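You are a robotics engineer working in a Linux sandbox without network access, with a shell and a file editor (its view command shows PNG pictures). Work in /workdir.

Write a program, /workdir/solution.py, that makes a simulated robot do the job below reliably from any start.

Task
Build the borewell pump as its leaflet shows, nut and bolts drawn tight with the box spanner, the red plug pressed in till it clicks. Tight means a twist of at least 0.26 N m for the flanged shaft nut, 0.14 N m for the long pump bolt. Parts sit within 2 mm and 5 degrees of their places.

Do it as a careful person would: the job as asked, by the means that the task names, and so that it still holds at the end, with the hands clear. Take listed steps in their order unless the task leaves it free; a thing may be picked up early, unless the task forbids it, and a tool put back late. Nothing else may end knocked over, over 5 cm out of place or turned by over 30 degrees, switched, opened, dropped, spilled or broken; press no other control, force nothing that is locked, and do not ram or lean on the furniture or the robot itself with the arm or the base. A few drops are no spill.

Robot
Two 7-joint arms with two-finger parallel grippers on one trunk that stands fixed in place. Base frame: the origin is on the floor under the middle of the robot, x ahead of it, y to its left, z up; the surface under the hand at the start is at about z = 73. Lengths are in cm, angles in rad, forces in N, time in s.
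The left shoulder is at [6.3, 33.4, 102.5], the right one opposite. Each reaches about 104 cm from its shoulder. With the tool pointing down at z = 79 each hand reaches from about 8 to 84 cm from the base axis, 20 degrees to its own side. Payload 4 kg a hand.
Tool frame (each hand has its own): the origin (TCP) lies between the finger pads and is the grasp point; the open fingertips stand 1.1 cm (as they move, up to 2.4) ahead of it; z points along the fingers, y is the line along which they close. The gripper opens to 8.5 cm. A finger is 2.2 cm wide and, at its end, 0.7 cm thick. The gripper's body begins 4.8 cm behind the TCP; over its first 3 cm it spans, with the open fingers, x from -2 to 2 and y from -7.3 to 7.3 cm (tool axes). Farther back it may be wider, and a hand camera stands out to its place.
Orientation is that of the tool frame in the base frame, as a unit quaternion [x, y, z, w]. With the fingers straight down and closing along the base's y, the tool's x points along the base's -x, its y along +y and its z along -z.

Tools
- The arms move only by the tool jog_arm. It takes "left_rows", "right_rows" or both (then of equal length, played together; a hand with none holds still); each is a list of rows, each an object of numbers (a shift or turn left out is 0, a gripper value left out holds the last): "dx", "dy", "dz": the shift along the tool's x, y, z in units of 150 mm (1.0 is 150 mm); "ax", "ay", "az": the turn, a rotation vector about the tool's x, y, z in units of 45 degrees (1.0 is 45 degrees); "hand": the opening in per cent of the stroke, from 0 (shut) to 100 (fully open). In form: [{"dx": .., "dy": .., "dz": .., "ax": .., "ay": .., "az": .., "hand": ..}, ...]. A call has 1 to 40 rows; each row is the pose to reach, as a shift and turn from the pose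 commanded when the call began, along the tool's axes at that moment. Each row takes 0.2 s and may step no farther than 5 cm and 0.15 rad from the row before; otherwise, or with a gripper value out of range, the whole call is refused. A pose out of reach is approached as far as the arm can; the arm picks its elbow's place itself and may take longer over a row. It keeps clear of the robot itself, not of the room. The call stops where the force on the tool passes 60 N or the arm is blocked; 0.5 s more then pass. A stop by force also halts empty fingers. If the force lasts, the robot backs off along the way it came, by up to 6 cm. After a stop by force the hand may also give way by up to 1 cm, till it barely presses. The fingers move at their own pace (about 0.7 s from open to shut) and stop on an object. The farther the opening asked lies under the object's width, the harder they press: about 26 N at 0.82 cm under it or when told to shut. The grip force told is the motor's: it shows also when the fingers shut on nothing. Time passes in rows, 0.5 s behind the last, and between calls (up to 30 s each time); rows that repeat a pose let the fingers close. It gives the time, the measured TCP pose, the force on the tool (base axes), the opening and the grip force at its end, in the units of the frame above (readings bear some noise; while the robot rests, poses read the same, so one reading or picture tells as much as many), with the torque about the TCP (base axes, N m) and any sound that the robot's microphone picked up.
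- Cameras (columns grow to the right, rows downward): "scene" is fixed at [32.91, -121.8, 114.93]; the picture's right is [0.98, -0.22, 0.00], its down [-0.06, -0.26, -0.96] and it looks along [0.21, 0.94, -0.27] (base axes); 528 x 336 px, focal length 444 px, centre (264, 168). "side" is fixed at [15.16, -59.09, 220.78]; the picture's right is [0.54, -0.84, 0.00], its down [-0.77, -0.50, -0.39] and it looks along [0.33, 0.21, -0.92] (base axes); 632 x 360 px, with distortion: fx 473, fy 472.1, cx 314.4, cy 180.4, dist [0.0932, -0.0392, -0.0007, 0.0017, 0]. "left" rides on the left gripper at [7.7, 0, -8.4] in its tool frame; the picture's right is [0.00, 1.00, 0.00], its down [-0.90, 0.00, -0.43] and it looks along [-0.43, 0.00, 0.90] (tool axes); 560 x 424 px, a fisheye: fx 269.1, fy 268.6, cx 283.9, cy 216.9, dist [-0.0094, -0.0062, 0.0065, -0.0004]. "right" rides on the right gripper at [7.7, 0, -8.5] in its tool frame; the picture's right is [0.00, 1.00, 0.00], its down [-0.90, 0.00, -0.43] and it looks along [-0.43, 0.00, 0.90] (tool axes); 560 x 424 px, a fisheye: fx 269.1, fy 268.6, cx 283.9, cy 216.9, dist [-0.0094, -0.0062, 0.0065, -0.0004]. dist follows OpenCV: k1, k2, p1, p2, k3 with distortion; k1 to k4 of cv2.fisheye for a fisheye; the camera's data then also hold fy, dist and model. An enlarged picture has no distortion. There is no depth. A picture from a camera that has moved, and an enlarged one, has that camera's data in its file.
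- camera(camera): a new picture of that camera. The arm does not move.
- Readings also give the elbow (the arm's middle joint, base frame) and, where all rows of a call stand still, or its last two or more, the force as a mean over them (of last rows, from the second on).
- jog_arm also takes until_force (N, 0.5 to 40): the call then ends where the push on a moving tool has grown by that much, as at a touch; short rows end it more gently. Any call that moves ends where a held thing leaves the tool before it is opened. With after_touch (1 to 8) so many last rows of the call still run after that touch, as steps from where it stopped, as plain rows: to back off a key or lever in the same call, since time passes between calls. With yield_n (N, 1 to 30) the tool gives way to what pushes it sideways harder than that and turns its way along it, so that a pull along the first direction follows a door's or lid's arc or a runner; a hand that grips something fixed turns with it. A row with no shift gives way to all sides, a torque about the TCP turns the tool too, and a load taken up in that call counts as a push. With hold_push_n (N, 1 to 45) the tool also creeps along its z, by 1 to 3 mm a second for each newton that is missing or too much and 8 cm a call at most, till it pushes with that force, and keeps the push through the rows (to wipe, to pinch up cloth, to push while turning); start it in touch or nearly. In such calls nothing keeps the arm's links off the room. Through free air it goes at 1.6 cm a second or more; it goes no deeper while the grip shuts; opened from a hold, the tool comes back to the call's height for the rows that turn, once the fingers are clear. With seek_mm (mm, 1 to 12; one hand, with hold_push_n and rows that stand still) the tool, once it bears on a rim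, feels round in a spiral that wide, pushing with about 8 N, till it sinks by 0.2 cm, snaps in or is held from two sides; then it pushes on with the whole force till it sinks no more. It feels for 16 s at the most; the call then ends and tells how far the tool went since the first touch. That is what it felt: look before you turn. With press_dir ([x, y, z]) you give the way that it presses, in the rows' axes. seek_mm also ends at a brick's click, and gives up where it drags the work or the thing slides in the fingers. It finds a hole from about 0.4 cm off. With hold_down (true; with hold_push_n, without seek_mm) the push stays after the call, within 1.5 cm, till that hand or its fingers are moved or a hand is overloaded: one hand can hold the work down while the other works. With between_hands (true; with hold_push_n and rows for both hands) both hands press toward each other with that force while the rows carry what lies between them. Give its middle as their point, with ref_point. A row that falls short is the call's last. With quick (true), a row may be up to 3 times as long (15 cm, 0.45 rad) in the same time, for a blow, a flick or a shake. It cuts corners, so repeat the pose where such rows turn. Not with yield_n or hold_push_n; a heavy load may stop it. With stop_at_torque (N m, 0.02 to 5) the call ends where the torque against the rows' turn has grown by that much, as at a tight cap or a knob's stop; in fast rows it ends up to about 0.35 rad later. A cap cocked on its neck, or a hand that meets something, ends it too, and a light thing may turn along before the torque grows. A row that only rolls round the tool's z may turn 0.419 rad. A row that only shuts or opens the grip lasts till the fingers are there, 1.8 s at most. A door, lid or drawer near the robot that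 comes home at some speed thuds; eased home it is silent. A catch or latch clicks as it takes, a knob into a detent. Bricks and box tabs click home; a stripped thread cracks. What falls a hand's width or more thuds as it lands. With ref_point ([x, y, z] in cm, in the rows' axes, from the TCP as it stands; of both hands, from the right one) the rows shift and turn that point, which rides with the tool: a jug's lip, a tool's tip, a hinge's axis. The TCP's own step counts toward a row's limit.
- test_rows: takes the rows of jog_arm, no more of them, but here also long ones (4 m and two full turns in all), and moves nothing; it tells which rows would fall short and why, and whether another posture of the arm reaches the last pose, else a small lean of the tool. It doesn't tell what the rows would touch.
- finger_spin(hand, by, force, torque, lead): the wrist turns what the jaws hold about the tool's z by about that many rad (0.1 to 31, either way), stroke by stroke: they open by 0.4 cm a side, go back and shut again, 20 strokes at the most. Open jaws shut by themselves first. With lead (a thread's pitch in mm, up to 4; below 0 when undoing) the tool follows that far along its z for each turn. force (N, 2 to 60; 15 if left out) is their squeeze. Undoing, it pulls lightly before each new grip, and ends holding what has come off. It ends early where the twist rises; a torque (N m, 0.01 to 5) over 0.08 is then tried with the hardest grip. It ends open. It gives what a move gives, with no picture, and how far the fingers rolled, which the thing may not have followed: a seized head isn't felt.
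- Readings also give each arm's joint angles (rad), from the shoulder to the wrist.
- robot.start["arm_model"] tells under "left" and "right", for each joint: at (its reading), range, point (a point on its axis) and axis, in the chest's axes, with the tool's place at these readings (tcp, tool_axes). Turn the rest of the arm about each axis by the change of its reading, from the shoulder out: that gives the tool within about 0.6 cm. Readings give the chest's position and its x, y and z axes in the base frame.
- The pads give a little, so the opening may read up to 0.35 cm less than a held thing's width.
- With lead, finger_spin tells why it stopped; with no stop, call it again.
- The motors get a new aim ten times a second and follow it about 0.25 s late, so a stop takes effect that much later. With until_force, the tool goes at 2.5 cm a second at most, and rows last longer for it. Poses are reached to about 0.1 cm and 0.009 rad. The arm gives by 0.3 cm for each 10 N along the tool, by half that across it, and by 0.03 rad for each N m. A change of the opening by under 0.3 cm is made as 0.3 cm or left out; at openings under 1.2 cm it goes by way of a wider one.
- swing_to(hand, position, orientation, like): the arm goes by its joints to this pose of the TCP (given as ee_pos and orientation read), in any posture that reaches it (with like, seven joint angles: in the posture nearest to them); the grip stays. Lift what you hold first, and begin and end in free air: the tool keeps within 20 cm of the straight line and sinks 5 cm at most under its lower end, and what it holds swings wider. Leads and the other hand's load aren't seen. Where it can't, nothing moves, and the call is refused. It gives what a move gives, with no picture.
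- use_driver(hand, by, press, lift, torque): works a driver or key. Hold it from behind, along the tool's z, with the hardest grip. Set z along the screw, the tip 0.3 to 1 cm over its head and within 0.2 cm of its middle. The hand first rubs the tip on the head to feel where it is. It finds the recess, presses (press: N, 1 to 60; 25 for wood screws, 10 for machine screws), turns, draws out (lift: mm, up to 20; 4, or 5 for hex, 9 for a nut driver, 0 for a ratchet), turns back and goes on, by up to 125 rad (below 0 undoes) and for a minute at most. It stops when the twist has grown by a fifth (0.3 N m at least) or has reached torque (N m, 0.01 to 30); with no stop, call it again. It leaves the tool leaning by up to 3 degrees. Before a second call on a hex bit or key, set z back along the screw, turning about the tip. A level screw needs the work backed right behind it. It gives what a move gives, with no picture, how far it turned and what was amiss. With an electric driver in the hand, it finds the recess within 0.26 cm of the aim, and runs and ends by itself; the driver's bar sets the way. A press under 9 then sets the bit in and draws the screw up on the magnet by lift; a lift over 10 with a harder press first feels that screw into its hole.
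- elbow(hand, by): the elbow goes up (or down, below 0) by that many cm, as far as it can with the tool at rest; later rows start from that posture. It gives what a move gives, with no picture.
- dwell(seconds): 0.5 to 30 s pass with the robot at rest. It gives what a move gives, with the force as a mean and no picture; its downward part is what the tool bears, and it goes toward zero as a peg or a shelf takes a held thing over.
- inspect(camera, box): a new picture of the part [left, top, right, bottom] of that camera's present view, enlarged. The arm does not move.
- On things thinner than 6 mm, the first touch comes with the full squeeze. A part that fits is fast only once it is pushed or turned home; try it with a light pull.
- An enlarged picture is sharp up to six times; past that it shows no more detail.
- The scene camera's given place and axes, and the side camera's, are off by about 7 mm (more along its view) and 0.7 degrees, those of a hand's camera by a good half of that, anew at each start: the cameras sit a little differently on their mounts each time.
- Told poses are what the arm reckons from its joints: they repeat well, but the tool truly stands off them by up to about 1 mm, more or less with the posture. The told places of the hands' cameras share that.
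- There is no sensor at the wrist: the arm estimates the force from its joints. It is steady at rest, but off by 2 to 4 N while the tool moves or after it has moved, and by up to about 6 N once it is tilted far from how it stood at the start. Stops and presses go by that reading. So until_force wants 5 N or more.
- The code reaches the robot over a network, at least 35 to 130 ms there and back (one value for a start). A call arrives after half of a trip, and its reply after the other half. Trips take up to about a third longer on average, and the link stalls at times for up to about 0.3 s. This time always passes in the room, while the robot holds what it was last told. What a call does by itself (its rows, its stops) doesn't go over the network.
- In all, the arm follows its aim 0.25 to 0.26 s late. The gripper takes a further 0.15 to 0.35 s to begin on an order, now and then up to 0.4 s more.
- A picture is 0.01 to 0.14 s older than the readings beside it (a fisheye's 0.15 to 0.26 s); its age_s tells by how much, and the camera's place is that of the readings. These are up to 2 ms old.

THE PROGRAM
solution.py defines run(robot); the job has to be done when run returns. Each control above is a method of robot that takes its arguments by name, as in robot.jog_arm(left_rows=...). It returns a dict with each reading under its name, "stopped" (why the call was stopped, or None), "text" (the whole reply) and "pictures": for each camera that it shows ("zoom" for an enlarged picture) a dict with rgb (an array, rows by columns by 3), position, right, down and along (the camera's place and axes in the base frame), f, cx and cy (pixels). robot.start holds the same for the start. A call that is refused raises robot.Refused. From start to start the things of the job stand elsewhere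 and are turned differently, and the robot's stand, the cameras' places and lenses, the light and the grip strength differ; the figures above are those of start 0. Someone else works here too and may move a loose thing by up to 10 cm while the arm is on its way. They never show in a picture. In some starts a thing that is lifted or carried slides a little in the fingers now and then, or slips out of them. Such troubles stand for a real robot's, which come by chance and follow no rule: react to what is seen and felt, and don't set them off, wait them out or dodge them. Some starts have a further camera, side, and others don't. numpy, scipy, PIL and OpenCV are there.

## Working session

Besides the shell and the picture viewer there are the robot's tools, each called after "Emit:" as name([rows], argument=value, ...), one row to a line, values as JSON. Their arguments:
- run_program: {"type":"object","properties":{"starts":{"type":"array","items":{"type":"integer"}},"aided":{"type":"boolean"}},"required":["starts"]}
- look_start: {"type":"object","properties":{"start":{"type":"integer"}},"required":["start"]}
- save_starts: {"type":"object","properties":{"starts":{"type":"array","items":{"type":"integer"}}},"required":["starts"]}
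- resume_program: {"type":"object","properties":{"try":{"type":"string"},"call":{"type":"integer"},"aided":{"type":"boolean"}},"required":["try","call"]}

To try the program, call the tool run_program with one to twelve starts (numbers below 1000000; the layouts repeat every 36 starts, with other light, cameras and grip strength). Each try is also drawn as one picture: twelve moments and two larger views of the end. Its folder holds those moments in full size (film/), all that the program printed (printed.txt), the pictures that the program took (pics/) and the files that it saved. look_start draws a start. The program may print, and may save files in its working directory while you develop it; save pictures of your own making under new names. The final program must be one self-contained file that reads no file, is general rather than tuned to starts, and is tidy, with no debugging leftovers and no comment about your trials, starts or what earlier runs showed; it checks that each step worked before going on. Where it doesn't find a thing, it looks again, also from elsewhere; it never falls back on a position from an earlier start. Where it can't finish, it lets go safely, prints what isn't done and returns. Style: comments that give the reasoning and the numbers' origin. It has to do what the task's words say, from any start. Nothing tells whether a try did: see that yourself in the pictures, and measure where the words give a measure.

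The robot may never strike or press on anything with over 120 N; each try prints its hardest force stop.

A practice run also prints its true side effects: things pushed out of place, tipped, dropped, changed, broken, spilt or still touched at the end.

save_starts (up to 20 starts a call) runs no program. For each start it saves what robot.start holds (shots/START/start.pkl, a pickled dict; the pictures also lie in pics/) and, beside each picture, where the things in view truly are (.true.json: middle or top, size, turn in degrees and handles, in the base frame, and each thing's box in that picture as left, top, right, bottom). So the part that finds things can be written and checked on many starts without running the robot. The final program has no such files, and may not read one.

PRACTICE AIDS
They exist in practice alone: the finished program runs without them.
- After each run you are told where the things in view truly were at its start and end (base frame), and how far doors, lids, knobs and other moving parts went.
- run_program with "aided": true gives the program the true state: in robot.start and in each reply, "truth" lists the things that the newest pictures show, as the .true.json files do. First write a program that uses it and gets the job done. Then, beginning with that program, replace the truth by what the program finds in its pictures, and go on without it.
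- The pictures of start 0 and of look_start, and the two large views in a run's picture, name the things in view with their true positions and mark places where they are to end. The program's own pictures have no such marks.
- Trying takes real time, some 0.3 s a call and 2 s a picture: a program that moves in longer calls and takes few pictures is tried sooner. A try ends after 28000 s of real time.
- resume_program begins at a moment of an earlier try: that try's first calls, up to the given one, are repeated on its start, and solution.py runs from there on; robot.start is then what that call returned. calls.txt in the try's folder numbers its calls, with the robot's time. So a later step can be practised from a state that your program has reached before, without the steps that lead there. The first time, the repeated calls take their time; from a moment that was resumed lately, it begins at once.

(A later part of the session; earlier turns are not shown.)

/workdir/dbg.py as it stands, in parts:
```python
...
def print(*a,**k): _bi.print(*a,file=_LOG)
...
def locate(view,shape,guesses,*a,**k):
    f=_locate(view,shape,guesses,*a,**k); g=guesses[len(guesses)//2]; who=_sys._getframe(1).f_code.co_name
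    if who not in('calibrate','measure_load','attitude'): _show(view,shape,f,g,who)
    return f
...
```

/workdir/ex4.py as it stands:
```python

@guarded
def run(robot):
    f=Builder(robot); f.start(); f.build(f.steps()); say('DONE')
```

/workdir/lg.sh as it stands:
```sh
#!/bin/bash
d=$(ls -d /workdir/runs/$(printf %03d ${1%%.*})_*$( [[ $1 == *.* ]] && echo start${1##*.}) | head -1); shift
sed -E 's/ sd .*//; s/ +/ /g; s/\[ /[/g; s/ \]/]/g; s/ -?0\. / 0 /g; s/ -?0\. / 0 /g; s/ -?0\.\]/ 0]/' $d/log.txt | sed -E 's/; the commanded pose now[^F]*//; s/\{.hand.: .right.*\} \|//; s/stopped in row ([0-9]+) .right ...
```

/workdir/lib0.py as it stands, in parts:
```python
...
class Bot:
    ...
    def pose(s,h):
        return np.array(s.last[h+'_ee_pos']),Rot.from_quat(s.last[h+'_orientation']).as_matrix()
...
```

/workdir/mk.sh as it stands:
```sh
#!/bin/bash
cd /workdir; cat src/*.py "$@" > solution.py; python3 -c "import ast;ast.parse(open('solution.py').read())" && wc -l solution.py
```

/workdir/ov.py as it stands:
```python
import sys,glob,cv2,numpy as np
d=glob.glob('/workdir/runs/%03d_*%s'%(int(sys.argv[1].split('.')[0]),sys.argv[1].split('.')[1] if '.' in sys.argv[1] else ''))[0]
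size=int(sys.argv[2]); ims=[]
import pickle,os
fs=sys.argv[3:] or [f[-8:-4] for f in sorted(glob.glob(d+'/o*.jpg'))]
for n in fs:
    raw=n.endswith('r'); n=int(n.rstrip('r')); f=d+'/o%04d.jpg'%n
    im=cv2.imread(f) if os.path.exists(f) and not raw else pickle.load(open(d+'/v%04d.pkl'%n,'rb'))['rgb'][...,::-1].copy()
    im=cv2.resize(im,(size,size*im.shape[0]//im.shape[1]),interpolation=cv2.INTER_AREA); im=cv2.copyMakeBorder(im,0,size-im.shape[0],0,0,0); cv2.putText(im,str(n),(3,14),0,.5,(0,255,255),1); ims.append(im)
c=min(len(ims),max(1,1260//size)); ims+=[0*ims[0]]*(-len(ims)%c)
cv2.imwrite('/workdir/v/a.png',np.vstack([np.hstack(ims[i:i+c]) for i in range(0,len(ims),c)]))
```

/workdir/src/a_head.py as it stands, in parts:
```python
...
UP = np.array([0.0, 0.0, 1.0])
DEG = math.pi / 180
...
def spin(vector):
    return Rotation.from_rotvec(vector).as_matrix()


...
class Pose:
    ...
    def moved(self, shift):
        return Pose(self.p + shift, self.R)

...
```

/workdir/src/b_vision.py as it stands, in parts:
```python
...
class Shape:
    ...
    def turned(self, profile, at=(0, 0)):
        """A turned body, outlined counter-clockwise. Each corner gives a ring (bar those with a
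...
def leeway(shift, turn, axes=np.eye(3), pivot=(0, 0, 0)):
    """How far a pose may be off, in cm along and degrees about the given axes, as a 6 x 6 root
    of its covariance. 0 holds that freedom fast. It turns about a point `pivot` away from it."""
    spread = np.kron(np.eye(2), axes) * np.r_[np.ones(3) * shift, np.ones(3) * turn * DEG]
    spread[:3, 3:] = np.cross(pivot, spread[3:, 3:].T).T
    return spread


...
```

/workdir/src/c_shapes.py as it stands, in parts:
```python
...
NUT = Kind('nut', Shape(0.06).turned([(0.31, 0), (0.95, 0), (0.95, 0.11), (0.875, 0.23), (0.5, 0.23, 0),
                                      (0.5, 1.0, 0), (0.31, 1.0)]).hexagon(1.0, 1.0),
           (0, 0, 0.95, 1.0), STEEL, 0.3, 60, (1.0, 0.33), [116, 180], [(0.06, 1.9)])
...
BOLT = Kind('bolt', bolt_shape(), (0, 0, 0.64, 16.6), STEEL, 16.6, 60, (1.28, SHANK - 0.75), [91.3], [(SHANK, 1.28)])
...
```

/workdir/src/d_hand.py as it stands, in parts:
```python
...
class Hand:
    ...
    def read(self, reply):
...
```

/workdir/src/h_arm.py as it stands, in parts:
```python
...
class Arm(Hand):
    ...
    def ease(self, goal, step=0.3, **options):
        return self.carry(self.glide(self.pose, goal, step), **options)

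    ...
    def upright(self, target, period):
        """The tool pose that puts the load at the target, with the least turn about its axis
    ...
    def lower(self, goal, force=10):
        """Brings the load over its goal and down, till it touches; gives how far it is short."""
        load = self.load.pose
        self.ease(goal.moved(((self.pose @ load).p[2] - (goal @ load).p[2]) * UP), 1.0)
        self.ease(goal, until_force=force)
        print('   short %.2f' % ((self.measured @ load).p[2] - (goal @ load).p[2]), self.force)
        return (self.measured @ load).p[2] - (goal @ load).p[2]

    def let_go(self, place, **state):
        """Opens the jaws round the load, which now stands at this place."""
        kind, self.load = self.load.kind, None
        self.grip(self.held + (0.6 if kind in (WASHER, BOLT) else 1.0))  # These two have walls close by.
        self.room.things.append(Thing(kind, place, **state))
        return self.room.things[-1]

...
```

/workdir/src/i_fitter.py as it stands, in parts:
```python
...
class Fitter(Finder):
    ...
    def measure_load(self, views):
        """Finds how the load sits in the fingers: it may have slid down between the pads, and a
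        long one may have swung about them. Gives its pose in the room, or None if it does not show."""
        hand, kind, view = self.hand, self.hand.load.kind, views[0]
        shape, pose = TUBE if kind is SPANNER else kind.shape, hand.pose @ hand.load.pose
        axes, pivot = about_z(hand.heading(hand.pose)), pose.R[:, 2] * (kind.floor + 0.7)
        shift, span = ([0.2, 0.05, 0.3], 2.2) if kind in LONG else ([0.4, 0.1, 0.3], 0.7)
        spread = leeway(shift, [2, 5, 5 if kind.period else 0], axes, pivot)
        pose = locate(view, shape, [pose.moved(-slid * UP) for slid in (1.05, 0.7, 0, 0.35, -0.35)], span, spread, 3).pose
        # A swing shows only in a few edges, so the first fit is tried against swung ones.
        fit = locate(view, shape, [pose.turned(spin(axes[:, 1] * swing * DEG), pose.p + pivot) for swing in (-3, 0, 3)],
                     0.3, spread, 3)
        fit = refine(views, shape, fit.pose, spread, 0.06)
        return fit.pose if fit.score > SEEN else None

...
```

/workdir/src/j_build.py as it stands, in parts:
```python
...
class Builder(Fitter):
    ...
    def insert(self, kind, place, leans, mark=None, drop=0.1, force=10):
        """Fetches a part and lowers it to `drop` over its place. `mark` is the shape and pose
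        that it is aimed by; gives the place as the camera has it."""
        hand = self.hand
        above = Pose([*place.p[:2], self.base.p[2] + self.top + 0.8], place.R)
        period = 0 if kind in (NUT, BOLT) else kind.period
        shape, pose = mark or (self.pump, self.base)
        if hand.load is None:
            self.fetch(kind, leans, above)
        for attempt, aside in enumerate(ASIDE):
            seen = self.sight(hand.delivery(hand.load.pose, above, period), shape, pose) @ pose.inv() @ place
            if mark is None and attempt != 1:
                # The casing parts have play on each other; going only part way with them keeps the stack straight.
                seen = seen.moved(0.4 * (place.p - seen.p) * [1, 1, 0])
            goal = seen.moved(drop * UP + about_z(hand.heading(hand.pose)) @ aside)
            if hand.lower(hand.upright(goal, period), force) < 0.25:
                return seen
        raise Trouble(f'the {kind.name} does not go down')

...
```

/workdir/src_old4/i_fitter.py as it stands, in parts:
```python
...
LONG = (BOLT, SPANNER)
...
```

```bash
cd /workdir && python3 ov.py 50 500 650 653 656 662 && cat dev.py ov.py | head -80
```

```text
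import pickle, glob, json, sys, os, time
import numpy as np, cv2
np.set_printoptions(precision=3,suppress=True,linewidth=160)
for f in sorted(glob.glob('/workdir/src/*.py')): exec(compile(open(f).read(),f,'exec'))
def L(f): return pickle.load(open(f+'.pkl','rb'))
def overlay(view,shape,pose,gain=1.0,up=1,col=(0,255,0),im=None):
    if im is None:
        im=(255*(view.rgb/255.)**(1/gain)).astype(np.uint8)
        im=cv2.resize(im,None,fx=up,fy=up,interpolation=cv2.INTER_CUBIC)
    pts,_=view.edge_points(shape,pose)
    for u,v in (view.project(pose(pts))+0.5)*up-0.5:
        cv2.circle(im,(int(round(u*8)),int(round(v*8))),7,col,-1,cv2.LINE_AA,3)
    return im
def tile(ims,cols,out):
    h=max(i.shape[0] for i in ims); w=max(i.shape[1] for i in ims); R=(len(ims)+cols-1)//cols
    S=np.zeros((h*R,w*cols,3),np.uint8)
    for k,i in enumerate(ims): S[(k//cols)*h:(k//cols)*h+i.shape[0],(k%cols)*w:(k%cols)*w+i.shape[1]]=i
    cv2.imwrite(out,S[...,::-1])
def label(im,t): cv2.putText(im,t,(4,14),0,0.5,(255,255,0),1,cv2.LINE_AA); return im
def P6(x): return Pose(x[:3],spin(x[3:]))
def bundle(pics,build,D,poses,pose_of,pose_sig,fix0=None,fix_sig=(.4,.4,.4,.007,.007,.007),dsig=0.15,fixed=(),tool_sig=(.03,.0005),reach=(0.12,0.08,0.05,0.03,0.02,0.02),tools=None,verbose=True):
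    "dims D (dict), object poses (list), pose_of[view]; returns D,poses,fix,views"
    keys=[k for k in D if k not in fixed]; D=dict(D); D0=dict(D); fix=fix0 or Pose([0,0,0])
    nv=len(pics); err=[Pose([0,0,0]) for _ in pics]
    sig=np.r_[fix_sig,np.tile(pose_sig,len(poses)) if np.ndim(pose_sig)==1 else np.ravel(pose_sig),np.tile([tool_sig[0]]*3+[tool_sig[1]]*3,nv),[dsig]*len(keys)]
    tot=np.zeros(len(sig)); views=[View(p,None,*(tools[i] if tools else ())) for i,p in enumerate(pics)]
    def state(x):
        f=fix@P6(x[:6]); ps=[Pose(p.p+x[6+6*i:9+6*i],spin(x[9+6*i:12+6*i])@p.R) for i,p in enumerate(poses)]
        o=6+6*len(poses); es=[e@P6(x[o+6*i:o+6*i+6]) for i,e in enumerate(err)]
        d=dict(D); d.update({k:D[k]+x[o+6*nv+i] for i,k in enumerate(keys)})
        return f,ps,es,d
    for rc in reach:
        s=build(D); obs=[]
        for i,v in enumerate(views):
            v.cam=v.told@fix@err[i]; pose=poses[pose_of[i]]
            idx=np.nonzero(~s.hides(s.off,pose.inv()(v.cam.p))&v.shows(pose(s.pts)))[0]
            R=max(1.6,rc*v.scale(pose(s.pts[idx].mean(0))))
            uv,n=v.normals(pose,s.pts[idx],s.tan[idx]); m,w=v.match(uv,n,R,max(1.0,round(R/2.5)/2))
            obs.append((idx,uv+n*m[:,None],n,w,R/2.5))
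        def res(x,dims=False):
            f,ps,es,d=state(x); pts=build(d).pts if dims else s.pts
            if len(pts)!=len(s.pts): return None
            return np.concatenate([((v.project(ps[pose_of[i]](pts[o[0]]),v.told@f@es[i])-o[1])*o[2]).sum(1) for i,(v,o) in enumerate(zip(views,obs))])
        r0=res(tot*0); Jm=np.zeros((len(r0),len(sig)))
        for j in range(len(sig)):
            if sig[j]>0:
                for e in (1e-5,-1e-5):
                    x=np.zeros(len(sig)); x[j]=e; r=res(x,j>=len(sig)-len(keys))
                    if r is not None: Jm[:,j]=(r-r0)/e*sig[j]; break
        W=np.concatenate([o[3] for o in obs]); G=np.concatenate([np.full(len(o[3]),o[4]) for o in obs]); st=np.zeros(len(sig))
        for _ in range(5):
            w=W/(1+((r0+Jm@st)/G)**2)/G**2/10
            H=Jm.T@(Jm*w[:,None])+np.eye(len(sig))
            st=np.linalg.solve(H,-Jm.T@(w*r0)-tot)
        tot+=st; fix,poses,err,D=state(st*sig); left=r0+Jm@st
    sd=np.sqrt(np.diag(np.linalg.inv(H)))*sig
    for i,v in enumerate(views): v.cam=v.told@fix@err[i]
    if verbose:
        print('score %.2f'%(W*np.exp(-(left/1.6/G)**2)).mean(),'fix',fix.p,Rotation.from_matrix(fix.R).as_rotvec()/DEG,'sd',sd[:3],sd[3:6]/DEG)
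        print({k:round(D[k],3) for k in D}); print('  sd',{k:round(sd[len(sig)-len(keys)+i],3) for i,k in enumerate(keys) if sd[len(sig)-len(keys)+i]>0.015})
    return D,poses,fix,views,err
np.set_printoptions(legacy='1.25')
def rect(view,O,U,V,ur,vr,s=100,gain=1.0,step=0.5):
    u=np.arange(ur[0],ur[1],1/s); v=np.arange(vr[1],vr[0],-1/s)
    P=np.array(O,float)+u[None,:,None]*np.array(U,float)+v[:,None,None]*np.array(V,float)
    im=cv2.remap(view.rgb,view.project(P).astype(np.float32),None,cv2.INTER_CUBIC)
    if gain!=1: im=(255*(im/255.)**(1/gain)).astype(np.uint8)
    o=im.copy()
    for g in np.arange(np.ceil(ur[0]/step)*step,ur[1],step):
        x=int(round((g-ur[0])*s)); cv2.line(o,(x,0),(x,len(v)),(0,255,255),1)
    for g in np.arange(np.ceil(vr[0]/step)*step,vr[1],step):
        y=int(round((vr[1]-g)*s)); cv2.line(o,(0,y),(len(u),y),(0,255,255),1)
    im=cv2.addWeighted(im,0.75,o,0.25,0)
    for g in np.arange(np.ceil(ur[0]/step/2)*step*2,ur[1],step*2): cv2.putText(im,'%g'%g,(int((g-ur[0])*s)+2,10),0,0.35,(255,0,255),1)
    for g in np.arange(np.ceil(vr[0]/step/2)*step*2,vr[1],step*2): cv2.putText(im,'%g'%g,(2,int((vr[1]-g)*s)-2),0,0.35,(255,0,255),1)
    return im
def ray(view,uv):
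    x=(np.array(uv,float)-view.centre)/view.f
    return unit(view.cam.R@np.r_[x,1])
def tri(*obs):
```

View /workdir/v/a.png

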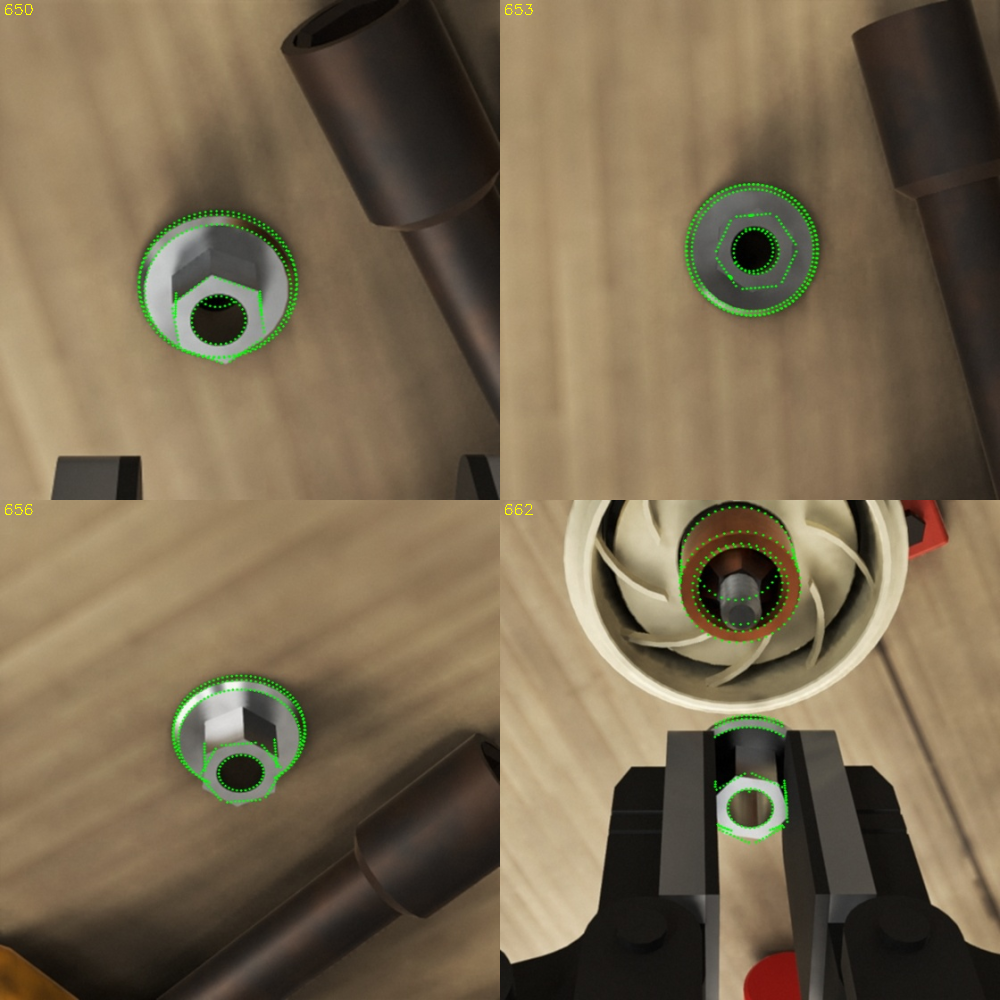

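```bash
cd /workdir && cat > /tmp/sub.py <<'E'
def sub(path, a, b, n=1):
    path='/workdir/src/'+path if '/' not in path else path
    s=open(path).read(); assert s.count(a)>=1, (path,a); open(path,'w').write(s.replace(a,b,n))
E
cp /tmp/sub.py /workdir/sub.py; python3 - <<'E'
from sub import sub
sub('i_fitter.py', '''        shift, span = ([0.2, 0.05, 0.3], 2.2) if kind in LONG else ([0.4, 0.1, 0.3], 0.7)
        spread = leeway(shift, [2, 5, 5 if kind.period else 0], axes, pivot)
''', '''        shift, span = ([0.2, 0.05, 0.3], 2.2) if kind in LONG else ([0.4, 0.1, 0.3], 0.7)
        spread = leeway(shift, [2, 5, 5 if kind.period else 0], axes, pivot)
        if kind is NUT:  # Too little of it shows to tell so much; but held by two flats, it stays as it was taken.
            spread = leeway([0.06, 0.06, 0.3], [1, 1.5, 5], axes, pivot)
''')
sub('i_fitter.py', '''        fit = locate(view, shape, [pose.turned(spin(axes[:, 1] * swing * DEG), pose.p + pivot) for swing in (-3, 0, 3)],
                     0.3, spread, 3)
''', '''        swings = (0,) if kind is NUT else (-3, 0, 3)
        fit = locate(view, shape, [pose.turned(spin(axes[:, 1] * swing * DEG), pose.p + pivot) for swing in swings], 0.3, spread, 3)
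''')
sub('h_arm.py', '''    def let_go(self, place, **state):
''', '''    def caught(self):
        """A light pull tells whether the load has taken on its thread; the arm gives 2 mm at 7 N."""
        start = self.pose
        free = self.ease(start.moved(0.45 * UP), 0.1, until_force=7)
        print('   pull', free, self.force, self.measured.p[2] - start.p[2])
        if not free:
            self.ease(start)
        return not free

    def let_go(self, place, **state):
''')
sub('j_build.py', '''            if hand.lower(hand.upright(goal, period), force) < 0.25:
                return seen
''', '''            short = hand.lower(hand.upright(goal, period), force)
            if kind in (NUT, BOLT):
                p = hand.pose
                c = hand.caught()
                if not c and short < 0.25:
                    hand.ease(p)
                if c:
                    return seen
            if short < 0.25:
                return seen
''')
E
./mk.sh dbg.py ex4.py
```

```text
1883 solution.py
```

Emit:
run_program(starts=[3,4,5,6,7,0])

```text
start 3: the program ran to its end; ended at 1360 s after 514 calls; force stops 0; side effects: none; picture: runs/051_start3/film.png
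truly, at the start (base frame, cm): fibre thrust washer middle [63.7, -8.8, 74.7], turned -90.0 degrees; black stage impeller middle [39.5, -33.9, 74.0], turned -161.0 degrees; cream diffuser bowl middle [33.8, -52.5, 74.2], turned 55.0 degrees; black stage impeller middle [45.3, 8.7, 74.0], turned -5.0 degrees; cream diffuser bowl middle [62.9, -46.7, 74.2], turned -102.0 degrees; black stage impeller middle [48.0, -25.2, 74.0], turned -23.0 degrees; cream diffuser bowl middle [42.9, -42.7, 74.2], turned -33.0 degrees; black stage impeller middle [53.3, -5.1, 74.0], turned 174.0 degrees; cream diffuser bowl middle [47.1, -65.3, 74.2], turned -49.0 degrees; bronze shaft sleeve middle [52.2, -15.2, 73.6], turned -99.0 degrees; grey valve body middle [70.0, -35.0, 74.9], turned -175.0 degrees; blue valve poppet middle [70.8, -24.1, 74.3], turned -152.0 degrees; brass discharge head middle [62.3, -72.6, 75.1], turned -27.0 degrees; flanged shaft nut middle [63.7, -13.5, 74.7], turned -90.0 degrees; long pump bolt middle [71.8, -0.5, 81.7], turned -90.0 degrees; long pump bolt middle [72.2, -4.6, 81.7], turned -90.0 degrees
truly, at the end (base frame, cm): fibre thrust washer middle [57.5, -30.0, 77.4], turned 3.0 degrees; black stage impeller middle [57.5, -30.0, 78.6], turned -149.0 degrees; cream diffuser bowl middle [57.5, -30.0, 78.8], turned 95.0 degrees; black stage impeller middle [57.5, -30.0, 84.6], turned -28.0 degrees; cream diffuser bowl middle [57.5, -30.0, 84.8], turned -67.0 degrees; black stage impeller middle [57.5, -30.0, 80.6], turned -29.0 degrees; cream diffuser bowl middle [57.5, -30.0, 80.8], turned -12.0 degrees; black stage impeller middle [57.5, -30.0, 82.6], turned 152.0 degrees; cream diffuser bowl middle [57.5, -30.0, 82.8], turned -9.0 degrees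; bronze shaft sleeve middle [57.5, -30.0, 86.2], turned -107.0 degrees; grey valve body middle [70.0, -35.0, 74.9], turned -175.0 degrees; blue valve poppet middle [70.8, -24.1, 74.3], turned -152.0 degrees; brass discharge head middle [62.3, -72.6, 75.1], turned -27.0 degrees; flanged shaft nut middle [57.5, -30.0, 87.3], turned -90.0 degrees; long pump bolt middle [71.8, -0.5, 81.7], turned -90.0 degrees; long pump bolt middle [72.2, -4.6, 81.7], turned -90.0 degrees
EXC Trouble('the arm is held up on its way')

start 4: the program ran to its end; ended at 1788 s after 601 calls; force stops 0; side effects: none; picture: runs/051_start4/film.png
truly, at the start (base frame, cm): fibre thrust washer middle [68.7, -8.8, 74.7], turned -90.0 degrees; black stage impeller middle [67.0, 3.2, 74.0], turned 8.0 degrees; cream diffuser bowl middle [47.4, -57.8, 74.2], turned 60.0 degrees; black stage impeller middle [58.7, 11.5, 74.0], turned 17.0 degrees; cream diffuser bowl middle [46.2, -74.6, 74.2], turned -132.0 degrees; black stage impeller middle [72.8, -40.4, 74.0], turned 0.0 degrees; cream diffuser bowl middle [44.2, -36.1, 74.2], turned 10.0 degrees; black stage impeller middle [51.3, -28.0, 74.0], turned 104.0 degrees; cream diffuser bowl middle [83.8, -61.2, 74.2], turned 82.0 degrees; bronze shaft sleeve middle [71.2, -20.0, 73.6], turned 14.0 degrees; grey valve body middle [51.2, -45.3, 74.9], turned -166.0 degrees; blue valve poppet middle [57.1, 1.0, 74.3], turned 69.0 degrees; brass discharge head middle [68.7, -61.7, 75.1], turned 88.0 degrees; flanged shaft nut middle [68.7, -13.5, 74.7], turned -90.0 degrees; long pump bolt middle [76.8, -0.5, 81.7], turned -90.0 degrees; long pump bolt middle [77.2, -4.6, 81.7], turned -90.0 degrees
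truly, at the end (base frame, cm): fibre thrust washer middle [62.5, -30.0, 77.4], turned -86.0 degrees; black stage impeller middle [62.5, -30.0, 84.6], turned -32.0 degrees; cream diffuser bowl middle [62.4, -30.0, 80.8], turned 96.0 degrees; black stage impeller middle [62.5, -30.0, 82.6], turned -31.0 degrees; cream diffuser bowl middle [62.5, -30.0, 82.8], turned -82.0 degrees; black stage impeller middle [62.5, -30.0, 80.6], turned 28.0 degrees; cream diffuser bowl middle [62.5, -30.0, 78.8], turned 15.0 degrees; black stage impeller middle [62.5, -30.0, 78.6], turned -152.0 degrees; cream diffuser bowl middle [62.5, -30.0, 84.8], turned 128.0 degrees; bronze shaft sleeve middle [62.5, -30.0, 86.2], turned -23.0 degrees; grey valve body middle [62.4, -30.0, 87.5], turned -146.0 degrees; blue valve poppet middle [62.5, -30.0, 89.6], turned 39.0 degrees; brass discharge head middle [62.5, -30.0, 91.1], turned 90.0 degrees; flanged shaft nut middle [62.5, -30.0, 87.3], turned -89.0 degrees; long pump bolt middle [62.5, -34.0, 84.2], turned 162.0 degrees; long pump bolt middle [62.5, -26.0, 84.2], turned 110.0 degrees
DONE

start 5: the program ran to its end; ended at 1183 s after 418 calls; force stops 0; side effects: bw bolt is still touched; picture: runs/051_start5/film.png
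truly, at the start (base frame, cm): fibre thrust washer middle [63.7, -3.8, 74.7], turned -90.0 degrees; black stage impeller middle [50.6, -35.6, 74.0], turned 2.0 degrees; cream diffuser bowl middle [52.7, -6.8, 74.2], turned -50.0 degrees; black stage impeller middle [37.9, -24.9, 74.0], turned -93.0 degrees; cream diffuser bowl middle [32.4, -52.3, 74.2], turned -169.0 degrees; black stage impeller middle [73.4, -27.2, 74.0], turned 81.0 degrees; cream diffuser bowl middle [69.0, -15.8, 74.2], turned -98.0 degrees; black stage impeller middle [68.7, 14.0, 74.0], turned -31.0 degrees; cream diffuser bowl middle [52.5, -42.8, 74.2], turned 4.0 degrees; bronze shaft sleeve middle [56.9, 7.9, 73.6], turned 0.0 degrees; grey valve body middle [65.7, -33.3, 74.9], turned -176.0 degrees; blue valve poppet middle [54.5, 18.4, 74.3], turned -108.0 degrees; brass discharge head middle [77.0, -55.0, 75.1], turned 7.0 degrees; flanged shaft nut middle [63.9, -9.8, 74.4], turned -86.0 degrees; long pump bolt middle [71.8, 4.5, 81.7], turned -90.0 degrees; long pump bolt middle [72.2, 0.4, 81.7], turned -90.0 degrees
truly, at the end (base frame, cm): fibre thrust washer middle [57.5, -25.0, 77.4], turned -91.0 degrees; black stage impeller middle [57.5, -25.0, 80.6], turned -31.0 degrees; cream diffuser bowl middle [57.6, -25.1, 82.8], turned -73.0 degrees; black stage impeller middle [57.5, -25.0, 78.6], turned -90.0 degrees; cream diffuser bowl middle [57.6, -25.0, 78.8], turned -126.0 degrees; black stage impeller middle [57.5, -25.0, 82.6], turned 88.0 degrees; cream diffuser bowl middle [57.6, -25.1, 84.8], turned -108.0 degrees; black stage impeller middle [57.5, -25.0, 84.6], turned 29.0 degrees; cream diffuser bowl middle [57.6, -25.0, 80.8], turned 22.0 degrees; bronze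 shaft sleeve middle [57.5, -25.0, 86.2], turned -12.0 degrees; grey valve body middle [57.6, -25.1, 87.5], turned 158.0 degrees; blue valve poppet middle [57.6, -25.2, 89.6], turned -154.0 degrees; brass discharge head middle [57.6, -25.1, 91.1], turned 83.0 degrees; flanged shaft nut middle [57.5, -25.0, 87.3], turned -107.0 degrees; long pump bolt middle [71.8, 4.5, 81.7], turned -90.0 degrees; long pump bolt middle [58.3, -21.3, 84.2], turned -31.0 degrees
EXC Trouble('the thread does not take')

start 6: the program ran to its end; ended at 1664 s after 527 calls; force stops 0; side effects: none; picture: runs/051_start6/film.png
truly, at the start (base frame, cm): fibre thrust washer middle [63.7, -3.8, 74.7], turned -90.0 degrees; black stage impeller middle [27.8, 7.5, 74.0], turned -58.0 degrees; cream diffuser bowl middle [41.7, -53.5, 74.2], turned -93.0 degrees; black stage impeller middle [44.0, 9.3, 74.0], turned -111.0 degrees; cream diffuser bowl middle [45.1, -31.6, 74.2], turned -76.0 degrees; black stage impeller middle [48.8, -13.5, 74.0], turned 147.0 degrees; cream diffuser bowl middle [55.0, -45.7, 74.2], turned -165.0 degrees; black stage impeller middle [73.5, -20.7, 74.0], turned -113.0 degrees; cream diffuser bowl middle [65.4, -47.8, 74.2], turned 53.0 degrees; bronze shaft sleeve middle [53.8, 1.9, 73.6], turned 59.0 degrees; grey valve body middle [30.2, -35.6, 74.9], turned -3.0 degrees; blue valve poppet middle [62.4, 13.8, 74.3], turned -52.0 degrees; brass discharge head middle [69.1, -62.8, 75.1], turned -118.0 degrees; flanged shaft nut middle [63.7, -8.5, 74.7], turned -90.0 degrees; long pump bolt middle [71.8, 4.5, 81.7], turned -90.0 degrees; long pump bolt middle [72.2, 0.4, 81.7], turned -90.0 degrees
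truly, at the end (base frame, cm): fibre thrust washer middle [57.5, -24.9, 77.4], turned -84.0 degrees; black stage impeller middle [57.5, -25.0, 78.6], turned -90.0 degrees; cream diffuser bowl middle [57.5, -25.0, 80.8], turned -54.0 degrees; black stage impeller middle [57.5, -25.0, 82.6], turned -153.0 degrees; cream diffuser bowl middle [57.5, -25.0, 78.8], turned -72.0 degrees; black stage impeller middle [57.5, -25.0, 80.6], turned 149.0 degrees; cream diffuser bowl middle [57.5, -25.0, 82.8], turned -140.0 degrees; black stage impeller middle [57.5, -25.0, 84.6], turned -92.0 degrees; cream diffuser bowl middle [57.5, -25.0, 84.8], turned 77.0 degrees; bronze shaft sleeve middle [57.6, -25.0, 86.2], turned 26.0 degrees; grey valve body middle [57.5, -25.0, 87.5], turned -15.0 degrees; blue valve poppet middle [57.5, -24.9, 89.6], turned -82.0 degrees; brass discharge head middle [57.5, -25.0, 91.1], turned -90.0 degrees; flanged shaft nut middle [57.5, -25.0, 87.3], turned -88.0 degrees; long pump bolt middle [57.5, -29.0, 84.2], turned 167.0 degrees; long pump bolt middle [57.5, -21.0, 84.2], turned 15.0 degrees
DONE

start 7: the program ran to its end; ended at 1565 s after 490 calls; force stops 0; side effects: none; picture: runs/051_start7/film.png
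truly, at the start (base frame, cm): fibre thrust washer middle [63.7, -3.8, 74.7], turned -90.0 degrees; black stage impeller middle [64.7, 12.1, 74.0], turned 105.0 degrees; cream diffuser bowl middle [60.8, -40.7, 74.2], turned -102.0 degrees; black stage impeller middle [66.9, -17.1, 74.0], turned 158.0 degrees; cream diffuser bowl middle [70.9, -27.1, 74.2], turned 176.0 degrees; black stage impeller middle [51.8, -38.5, 74.0], turned 42.0 degrees; cream diffuser bowl middle [69.4, -40.6, 74.2], turned -176.0 degrees; black stage impeller middle [41.2, -29.0, 74.0], turned -38.0 degrees; cream diffuser bowl middle [51.0, -62.2, 74.2], turned 0.0 degrees; bronze shaft sleeve middle [46.5, -4.6, 73.6], turned 11.0 degrees; grey valve body middle [73.4, -61.7, 74.9], turned -15.0 degrees; blue valve poppet middle [41.8, 3.2, 74.3], turned 63.0 degrees; brass discharge head middle [49.5, -49.7, 75.1], turned -76.0 degrees; flanged shaft nut middle [63.6, -8.4, 74.7], turned -95.0 degrees; long pump bolt middle [71.8, 4.5, 81.7], turned -90.0 degrees; long pump bolt middle [72.2, 0.4, 81.7], turned -90.0 degrees
truly, at the end (base frame, cm): fibre thrust washer middle [57.6, -25.0, 77.4], turned -81.0 degrees; black stage impeller middle [57.5, -25.0, 84.6], turned 148.0 degrees; cream diffuser bowl middle [57.4, -25.0, 80.8], turned -75.0 degrees; black stage impeller middle [57.5, -25.0, 82.6], turned 147.0 degrees; cream diffuser bowl middle [57.5, -24.9, 84.8], turned -169.0 degrees; black stage impeller middle [57.5, -25.0, 80.6], turned 32.0 degrees; cream diffuser bowl middle [57.4, -24.9, 82.8], turned -161.0 degrees; black stage impeller middle [57.5, -25.0, 78.6], turned -27.0 degrees; cream diffuser bowl middle [57.5, -25.0, 78.8], turned 40.0 degrees;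 bronze shaft sleeve middle [57.5, -25.0, 86.2], turned -13.0 degrees; grey valve body middle [57.5, -24.9, 87.5], turned 16.0 degrees; blue valve poppet middle [57.4, -24.9, 89.6], turned 28.0 degrees; brass discharge head middle [57.5, -25.0, 91.1], turned -90.0 degrees; flanged shaft nut middle [57.5, -25.0, 87.3], turned -66.0 degrees; long pump bolt middle [57.5, -29.0, 84.2], turned 164.0 degrees; long pump bolt middle [57.5, -21.0, 84.2], turned 143.0 degrees
DONE

start 0: the program ran to its end; ended at 633 s after 249 calls; force stops 0; side effects: none; picture: runs/051_start0/film.png
truly, at the start (base frame, cm): fibre thrust washer middle [63.7, -3.8, 74.7], turned -90.0 degrees; black stage impeller middle [40.2, -0.5, 74.0], turned -94.0 degrees; cream diffuser bowl middle [57.6, -49.4, 74.2], turned 7.0 degrees; black stage impeller middle [38.3, -24.7, 74.0], turned 118.0 degrees; cream diffuser bowl middle [39.7, -43.2, 74.2], turned 95.0 degrees; black stage impeller middle [42.0, -15.7, 74.0], turned 62.0 degrees; cream diffuser bowl middle [49.1, -42.6, 74.2], turned 105.0 degrees; black stage impeller middle [47.3, -4.3, 74.0], turned -80.0 degrees; cream diffuser bowl middle [74.3, -61.6, 74.2], turned 61.0 degrees; bronze shaft sleeve middle [79.2, 6.7, 73.6], turned 149.0 degrees; grey valve body middle [70.8, -27.1, 74.9], turned 45.0 degrees; blue valve poppet middle [53.1, 9.6, 74.3], turned 50.0 degrees; brass discharge head middle [67.9, -44.1, 75.1], turned 58.0 degrees; flanged shaft nut middle [63.7, -8.5, 74.7], turned -90.0 degrees; long pump bolt middle [71.8, 4.5, 81.7], turned -90.0 degrees; long pump bolt middle [72.2, 0.4, 81.7], turned -90.0 degrees
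truly, at the end (base frame, cm): fibre thrust washer middle [57.5, -25.0, 77.4], turned 11.0 degrees; black stage impeller middle [57.5, -25.0, 82.6], turned -149.0 degrees; cream diffuser bowl middle [57.5, -25.0, 82.8], turned 31.0 degrees; black stage impeller middle [57.5, -25.0, 78.6], turned 92.0 degrees; cream diffuser bowl middle [57.5, -25.0, 78.8], turned 120.0 degrees; black stage impeller middle [57.5, -25.0, 80.6], turned 31.0 degrees; cream diffuser bowl middle [57.5, -25.0, 80.8], turned 135.0 degrees; black stage impeller middle [57.5, -25.0, 84.6], turned -89.0 degrees; cream diffuser bowl middle [57.5, -25.0, 84.8], turned 91.0 degrees; bronze shaft sleeve middle [79.3, 15.3, 73.6], turned 149.0 degrees; grey valve body middle [70.8, -27.1, 74.9], turned 45.0 degrees; blue valve poppet middle [53.1, 9.6, 74.3], turned 50.0 degrees; brass discharge head middle [67.9, -44.1, 75.1], turned 58.0 degrees; flanged shaft nut middle [63.7, -8.5, 74.7], turned -90.0 degrees; long pump bolt middle [71.8, 4.5, 81.7], turned -90.0 degrees; long pump bolt middle [72.2, 0.4, 81.7], turned -90.0 degrees
EXC Trouble('the arm is held up on its way')
```

```bash
cd /workdir; for s in 3 0; do echo "--- $s"; W=300 ./lg.sh 51.$s . 400 | grep -v '^ *File\|^ *~\|\^\^' | tail -22 | head -14; done; echo --- 5;  W=260 ./lg.sh 51.5 . 600 | awk '/== discharge/{p=1} p' | head -30; for s in 3 4 5 6 7; do ./lg.sh 51.$s 'pull|SLIP|missed'; done
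```

```text
--- 3
 stock [('valv', 70.0, -35.0), ('head', 62.4, -72.6), ('popp', 70.8, -24.2), ('plug', 54.0, -45.0), ('span~', 75.8, -14.3)]
 study spanner 91:0.28:-17 93:0.24:-43 90:0.23:-53 88:0.12:-143
 #456,459 study spanner 0.28 tilt 91 mid [73.86 -15.35 72.9] low -0.97
 stock [('valv', 70.0, -35.2), ('head', 62.6, -72.8), ('popp', 70.8, -24.2), ('plug', 54.0, -45.0), ('span~', 79.2, -15.4)]
 study spanner 88:0.30:-2 89:0.27:-23 92:0.25:-37 91:0.16:-113
 #483,486 study spanner 0.30 tilt 88 mid [72.44 -10.91 73.49] low -0.48
 stock [('valv', 70.0, -35.2), ('head', 62.4, -72.8), ('popp', 70.8, -24.2), ('plug', 54.0, -45.0), ('span~', 71.9, -5.1)]
 OFF [2.547 -4.157 5.956 0.354 0.231 -0.687] [3.054 -1.243 1.639 0.806 1.077 1.627 1.045] ['time_s: 1357.6', 'left_ee_pos: [42.38, 42.4, 112.51]'] ['chest position: [0.01, 0.01, 102.48]', 'chest axes: [[1.0, 0.0, 0.0], [0.0, 1.0, 0.0], [0.0, 0.0, 1.0]]']
 OFF [0.03 -0.04 -3.46 0 -0.003 -0.002] [3.06 -1.225 1.669 0.792 1.045 1.625 1.058] ['time_s: 1358.4', 'left_ee_pos: [42.38, 42.4, 112.51]'] ['chest position: [0.01, 0.01, 102.48]', 'chest axes: [[1.0, 0.0, 0.0], [0.0, 1.0, 0.0], [0.0, 0.0, 1.0]]']
 OFF [2.547 -4.327 6.506 0.349 0.223 -0.686] [3.058 -1.234 1.634 0.801 1.082 1.637 1.047] ['time_s: 1359.6', 'left_ee_pos: [42.38, 42.41, 112.51]'] ['chest position: [0.01, 0.01, 102.48]', 'chest axes: [[1.0, 0.0, 0.0], [0.0, 1.0, 0.0], [0.0, 0.0, 1.0]]']
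 OFF [0.02 -0.02 -3.51 0.004 0.002 0] [3.061 -1.246 1.585 0.787 1.122 1.667 1.044] ['time_s: 1360.3', 'left_ee_pos: [42.38, 42.4, 112.51]'] ['chest position: [0.01, 0.01, 102.48]', 'chest axes: [[1.0, 0.0, 0.0], [0.0, 1.0, 0.0], [0.0, 0.0, 1.0]]']
Traceback (most recent call last):
--- 0
 short -0.05 [-0.1 0.1 1.]
 #234 check pump 0.47 d [-0.03 0.04 -0.05 0 0 0]
 #234 check BOWL 0.52 d [-0.02 0.02 -0.02 0.09 -0.25 0]
== bowl 4 at call 234 t 555
 study sleeve 1:0.58:95 17:0.35:18 17:0.35:17 13:0.31:2 15:0.27:-10
 #237,240 study sleeve 0.58 tilt 1 mid [79.34 6.6 73.63] low 0.04
 push left sleeve [79.344 6.592 72.992] 90 9 [0.174 -0.633 -0.754] [0.985 0.112 0.133] True 5
 plan sleeve cost 1.9 lean 35 turn -20
 OFF [-0.328 -0.486 0.238 0.002 0.001 0.006] [1.004 1.388 1.7 0.796 1.576 -1.192 -3.06] ['time_s: 628.5', 'left_ee_pos: [46.02, 51.03, 103.98]'] ['chest position: [0.0, 0.01, 102.47]', 'chest axes: [[1.0, 0.0, 0.0], [0.0, 1.0, 0.0], [0.0, 0.0, 1.0]]']
 OFF [-0.05 0.12 -2.84 -0.002 0 -0.001] [1. 1.37 1.703 0.778 1.588 -1.208 -3.072] ['time_s: 629.6', 'left_ee_pos: [46.02, 51.03, 103.99]'] ['chest position: [0.0, 0.01, 102.47]', 'chest axes: [[1.0, 0.0, 0.0], [0.0, 1.0, 0.0], [0.0, 0.0, 1.0]]']
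 OFF [-2.07 -3.802 9.604 0.001 0.007 0.03] [1.002 1.361 1.674 0.784 1.616 -1.192 -3.068] ['time_s: 630.9', 'left_ee_pos: [46.02, 51.03, 103.99]'] ['chest position: [0.0, 0.01, 102.47]', 'chest axes: [[1.0, 0.0, 0.0], [0.0, 1.0, 0.0], [0.0, 0.0, 1.0]]']
 OFF [-0.13 0.26 -3.06 -0.001 -0.001 0.01] [0.997 1.368 1.738 0.764 1.562 -1.232 -3.074] ['time_s: 632.7', 'left_ee_pos: [46.02, 51.03, 103.99]'] ['chest position: [0.0, 0.01, 102.47]', 'chest axes: [[1.0, 0.0, 0.0], [0.0, 1.0, 0.0], [0.0, 0.0, 1.0]]']
Traceback (most recent call last):
--- 5
== discharge head at call 364 t 989
 plan bolt cost 2.5 lean -25 turn 150
 #367 examine BOLT 0.66 d [-0.1 -0.05 -0.02 -1.2 1.39 0.48]
 plan bolt cost 4.7 lean -23 turn 160
 #373 held BOLT 0.67 d [0.16 0.08 0.05 0.17 -0.78 0.15]
 #375 sight EYE 0.69 d [-0.49 0.03 -0.01 0 0 0]
 short 0.56 [-1.6 -0.2 9.]
 pull True [-1.2 0 4.] 0.5550176836317462
 #382 held BOLT 0.70 d [-0.09 -0.1 0 -0.37 0.34 -0.31]
 #384 sight EYE 0.67 d [-0.51 0.04 -0.01 0 0 0]
 #387 t1055 jog_arm {'until_force': 8} | STOP r18 force F [-2.5, 1.2, 2.2] T [-0.28, -0.42, -0.1] w 1.29
 short 0.57 [-2.5 1.2 2.2]
 pull True [-0.9 1.1 0.3] 0.4899999999999949
 #391 held BOLT 0.70 d [-0. -0.03 0 -0.14 -0.04 -0.51]
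 #393 sight EYE 0.68 d [-0.61 0.01 -0.01 0 0 0]
 short 0.57 [-1.7 -0.9 7.7]
 pull True [-0.7 -0.3 2.] 0.5644934735965705
 #400 held BOLT 0.70 d [0.14 -0.12 0.02 -0.39 -0.45 -0.06]
 #402 sight EYE 0.33 d [-0.55 -0.07 -0.05 0 0 0]
 short 0.20 [-2.1 1.4 4.6]
 pull True [-0.9 2.5 0.1] 0.4827308508954218
 #412 examine BOLT 0.41 d [-0.01 0.04 0 1.86 0.25 -0.84]
 #415 examine BOLT 0.40 d [-0.05 0.01 -0.02 -0.12 0.23 -0.64]
 #417 t1180 finger_spin  fingers rolled: 16.93 strokes: 6 F [0.1, 0.2, 1.9] T [-0.13, -0.1, -0.16] w 2.01
 z [58.09 -21.08 94.83]
 #418 t1183 finger_spin  fingers rolled: 0.0 strokes: 0 stopped: the jaws are shut, and hold nothing F [-0.2, 1.1, 2.0] T [-0.24, -0.08, -0.1] w 0.0
 z [58.11 -21.09 94.88]
Traceback (most recent call last):
 File "solution.py", line 1876, in run
 try: fn(_Spy(robot))
SLIP valve body [2.827 0.314 8.546]
 pull True [-0.2 0 -0.8] 0.4405494991143115
 pull True [-0.8 2.8 -2.9] 0.3409198141629304
 pull True [-1. -1.6 -2.1] 0.4940117925079619
 pull True [-0.4 -1.9 -3.2] 0.526246626428005
 pull True [-0.8 -0.9 -1.4] 0.44148032195703024
```

```bash
cd /workdir && W=200 ./lg.sh 51.5 . 600 | awk '/== poppet/{p=1} p' | head -14; for s in 4 6 7; do W=200 ./lg.sh 51.$s 'HEAD|EYE'; done; echo; W=200 ./lg.sh 51.3 . 600 | awk '/== shaft nut/{p=1} p' | head -12;  W=200 ./lg.sh 51.4 'SPANNER' | head -3; for s in 4 5; do W=200 ./lg.sh 51.$s . 600 | grep -B4 missed; done
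```

```text
== poppet at call 349 t 951
 plan head cost 0.5 lean 30 turn 30
 #352 examine HEAD 0.61 d [-0.04 0.1 -0.05 0 0 0.25]
 plan head cost 0.5 lean 30 turn 30
 #358 held HEAD 0.62 d [-0.02 0.05 -0.04 0 0.01 -0.26]
 #358 sight pump 0.71 d [0. 0.01 0.02 0 0 0]
 short -0.02 [-0.6 -0.1 -0.3]
 #364 check pump 0.62 d [-0.04 0.03 0 0 0 0]
 #364 check HEAD 0.58 d [-0.02 0.01 0.01 0.12 -0.04 -0.05]
== discharge head at call 364 t 989
 plan bolt cost 2.5 lean -25 turn 150
 #367 examine BOLT 0.66 d [-0.1 -0.05 -0.02 -1.2 1.39 0.48]
 plan bolt cost 4.7 lean -23 turn 160
 #373 held BOLT 0.67 d [0.16 0.08 0.05 0.17 -0.78 0.15]
 #371 examine HEAD 0.76 d [-0.11 -0.1 -0.07 0 0 -1.22]
 #377 held HEAD 0.75 d [-0. 0.07 -0.16 0.37 0.19 -0.13]
 #383 check HEAD 0.71 d [0.04 0.04 -0.04 -0.11 0.07 0.07]
 #394 sight EYE 0.73 d [-0.04 0.07 -0.01 0 0 0]
 #423 sight EYE 0.67 d [-0.04 0.03 0.02 0 0 0]
 #431 sight EYE 0.68 d [-0.07 0.03 0.03 0 0 0]
 #588 sight HEAD 0.79 d [-0.1 -0.01 0.01 0 0 0]
 #336 examine HEAD 0.57 d [0.05 0.04 -0.09 0 0 20.93]
 #348 held HEAD 0.75 d [0.02 0.04 -0.15 -0.1 -0.16 0.33]
 #354 check HEAD 0.69 d [0.11 0.07 -0.08 -0.06 0.04 -0.24]
 #365 sight EYE 0.72 d [0.1 0.05 0.01 0 0 0]
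 #393 sight EYE 0.58 d [0.17 -0.04 0.03 0 0 0]
 #514 sight HEAD 0.82 d [-0.02 -0.03 -0.01 0 0 0]
 #309 examine HEAD 0.74 d [0.07 -0.12 -0.05 0 0 -0.5]
 #315 held HEAD 0.72 d [-0. 0.04 -0.09 0.05 0.15 0.18]
 #321 check HEAD 0.65 d [0.06 0.1 -0.14 -0.16 0.08 -0.23]
 #332 sight EYE 0.74 d [0.03 0.08 0.01 0 0 0]
 #361 sight EYE 0.60 d [0.04 0.02 0.01 0 0 0]
 #477 sight HEAD 0.78 d [-0.05 0.01 -0.01 0 0 0]

== shaft nut at call 239 t 736
 plan spanner cost 4.2 lean -30 turn 165
 #243 examine SPANNER 0.31 d [-0.06 0.07 0 0 0 -0.99]
 stock [('valv', 70.0, -35.2), ('head', 62.6, -72.8), ('popp', 71.0, -24.2), ('plug', 54.0, -45.0), ('span~', 79.9, -9.7)]
 study spanner 89:0.25:-34 89:0.23:-54 88:0.20:-85 90:0.18:-96
 #267,270 study spanner 0.25 tilt 89 mid [70.89 -11.88 73.53] low -0.40
 stock [('valv', 70.0, -35.0), ('head', 62.4, -72.8), ('popp', 70.8, -24.2), ('plug', 54.0, -45.0), ('span~', 79.6, -12.5)]
 study spanner 90:0.27:-23 90:0.23:-55 90:0.20:-74 89:0.17:-83
 #294,297 study spanner 0.27 tilt 90 mid [79.93 -5.03 73.19] low -0.65
 stock [('valv', 70.0, -35.2), ('head', 62.6, -72.8), ('popp', 70.8, -24.2), ('plug', 54.0, -45.0), ('span~', 78.7, -4.1)]
 study spanner 91:0.28:-13 86:0.18:-100 89:0.16:-104 94:0.16:-107
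 #321,324 study spanner 0.28 tilt 91 mid [74.82 -9.74 75.52] low 1.63
 #304 examine SPANNER 0.56 d [-0.04 0.01 -0.06 0 0 1.01]
 #310 held SPANNER 0.79 d [-0.08 -0.04 -0.01 -0.44 -0.07 0.25]
 #331 held SPANNER 0.74 d [0.02 -0.02 -0.01 -0.05 0.15 -0.01]
== thrust washer at call 72 t 181
 plan impeller cost 0.0 lean 30 turn 61
 #75 examine IMPELLER 0.81 d [-0.05 0.09 -0.1 0 0 -1.82]
 plan impeller cost 0.0 lean 30 turn 61
 missed 3.65 [0. 0 0]
== bowl 4 at call 196 t 465
 plan sleeve cost 0.0 lean 30 turn 61
 #199 examine SLEEVE 0.75 d [0.02 -0.29 -0.04 0 0 0]
 plan sleeve cost 0.0 lean 30 turn 61
 missed 0.99 [0. 0 0]
```

```bash
cd /workdir && python3 ov.py 51.3 420 243 243r && cp v/a.png v/b.png && python3 ov.py 51.5 420 364 367 373 375 && python3 -c "
import cv2,numpy as np
a=cv2.imread('v/a.png');b=cv2.imread('v/b.png');print(a.shape,b.shape)
w=max(a.shape[1],b.shape[1]);p=lambda x:np.pad(x,((0,0),(0,w-x.shape[1]),(0,0)))
cv2.imwrite('v/a.png',np.vstack([p(b),p(a)]))"; cat runs/051_start5/calls.txt | sed -n 360,380p | cut -c1-200
```

```text
(840, 1260, 3) (420, 840, 3)
360 983.5 s jog_arm
361 984.7 s jog_arm
362 987.7 s jog_arm
363 988.8 s dwell
364 988.9 s inspect
365 999.9 s jog_arm
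366 1001.0 s dwell
367 1001.1 s inspect
368 1003.8 s jog_arm
369 1006.8 s jog_arm
370 1008.0 s jog_arm
371 1014.4 s jog_arm
372 1015.5 s dwell
373 1015.5 s inspect
374 1016.7 s dwell
375 1016.7 s inspect
376 1018.6 s jog_arm
377 1027.2 s jog_arm
378 1031.4 s jog_arm
379 1033.0 s jog_arm
380 1037.6 s jog_arm
```

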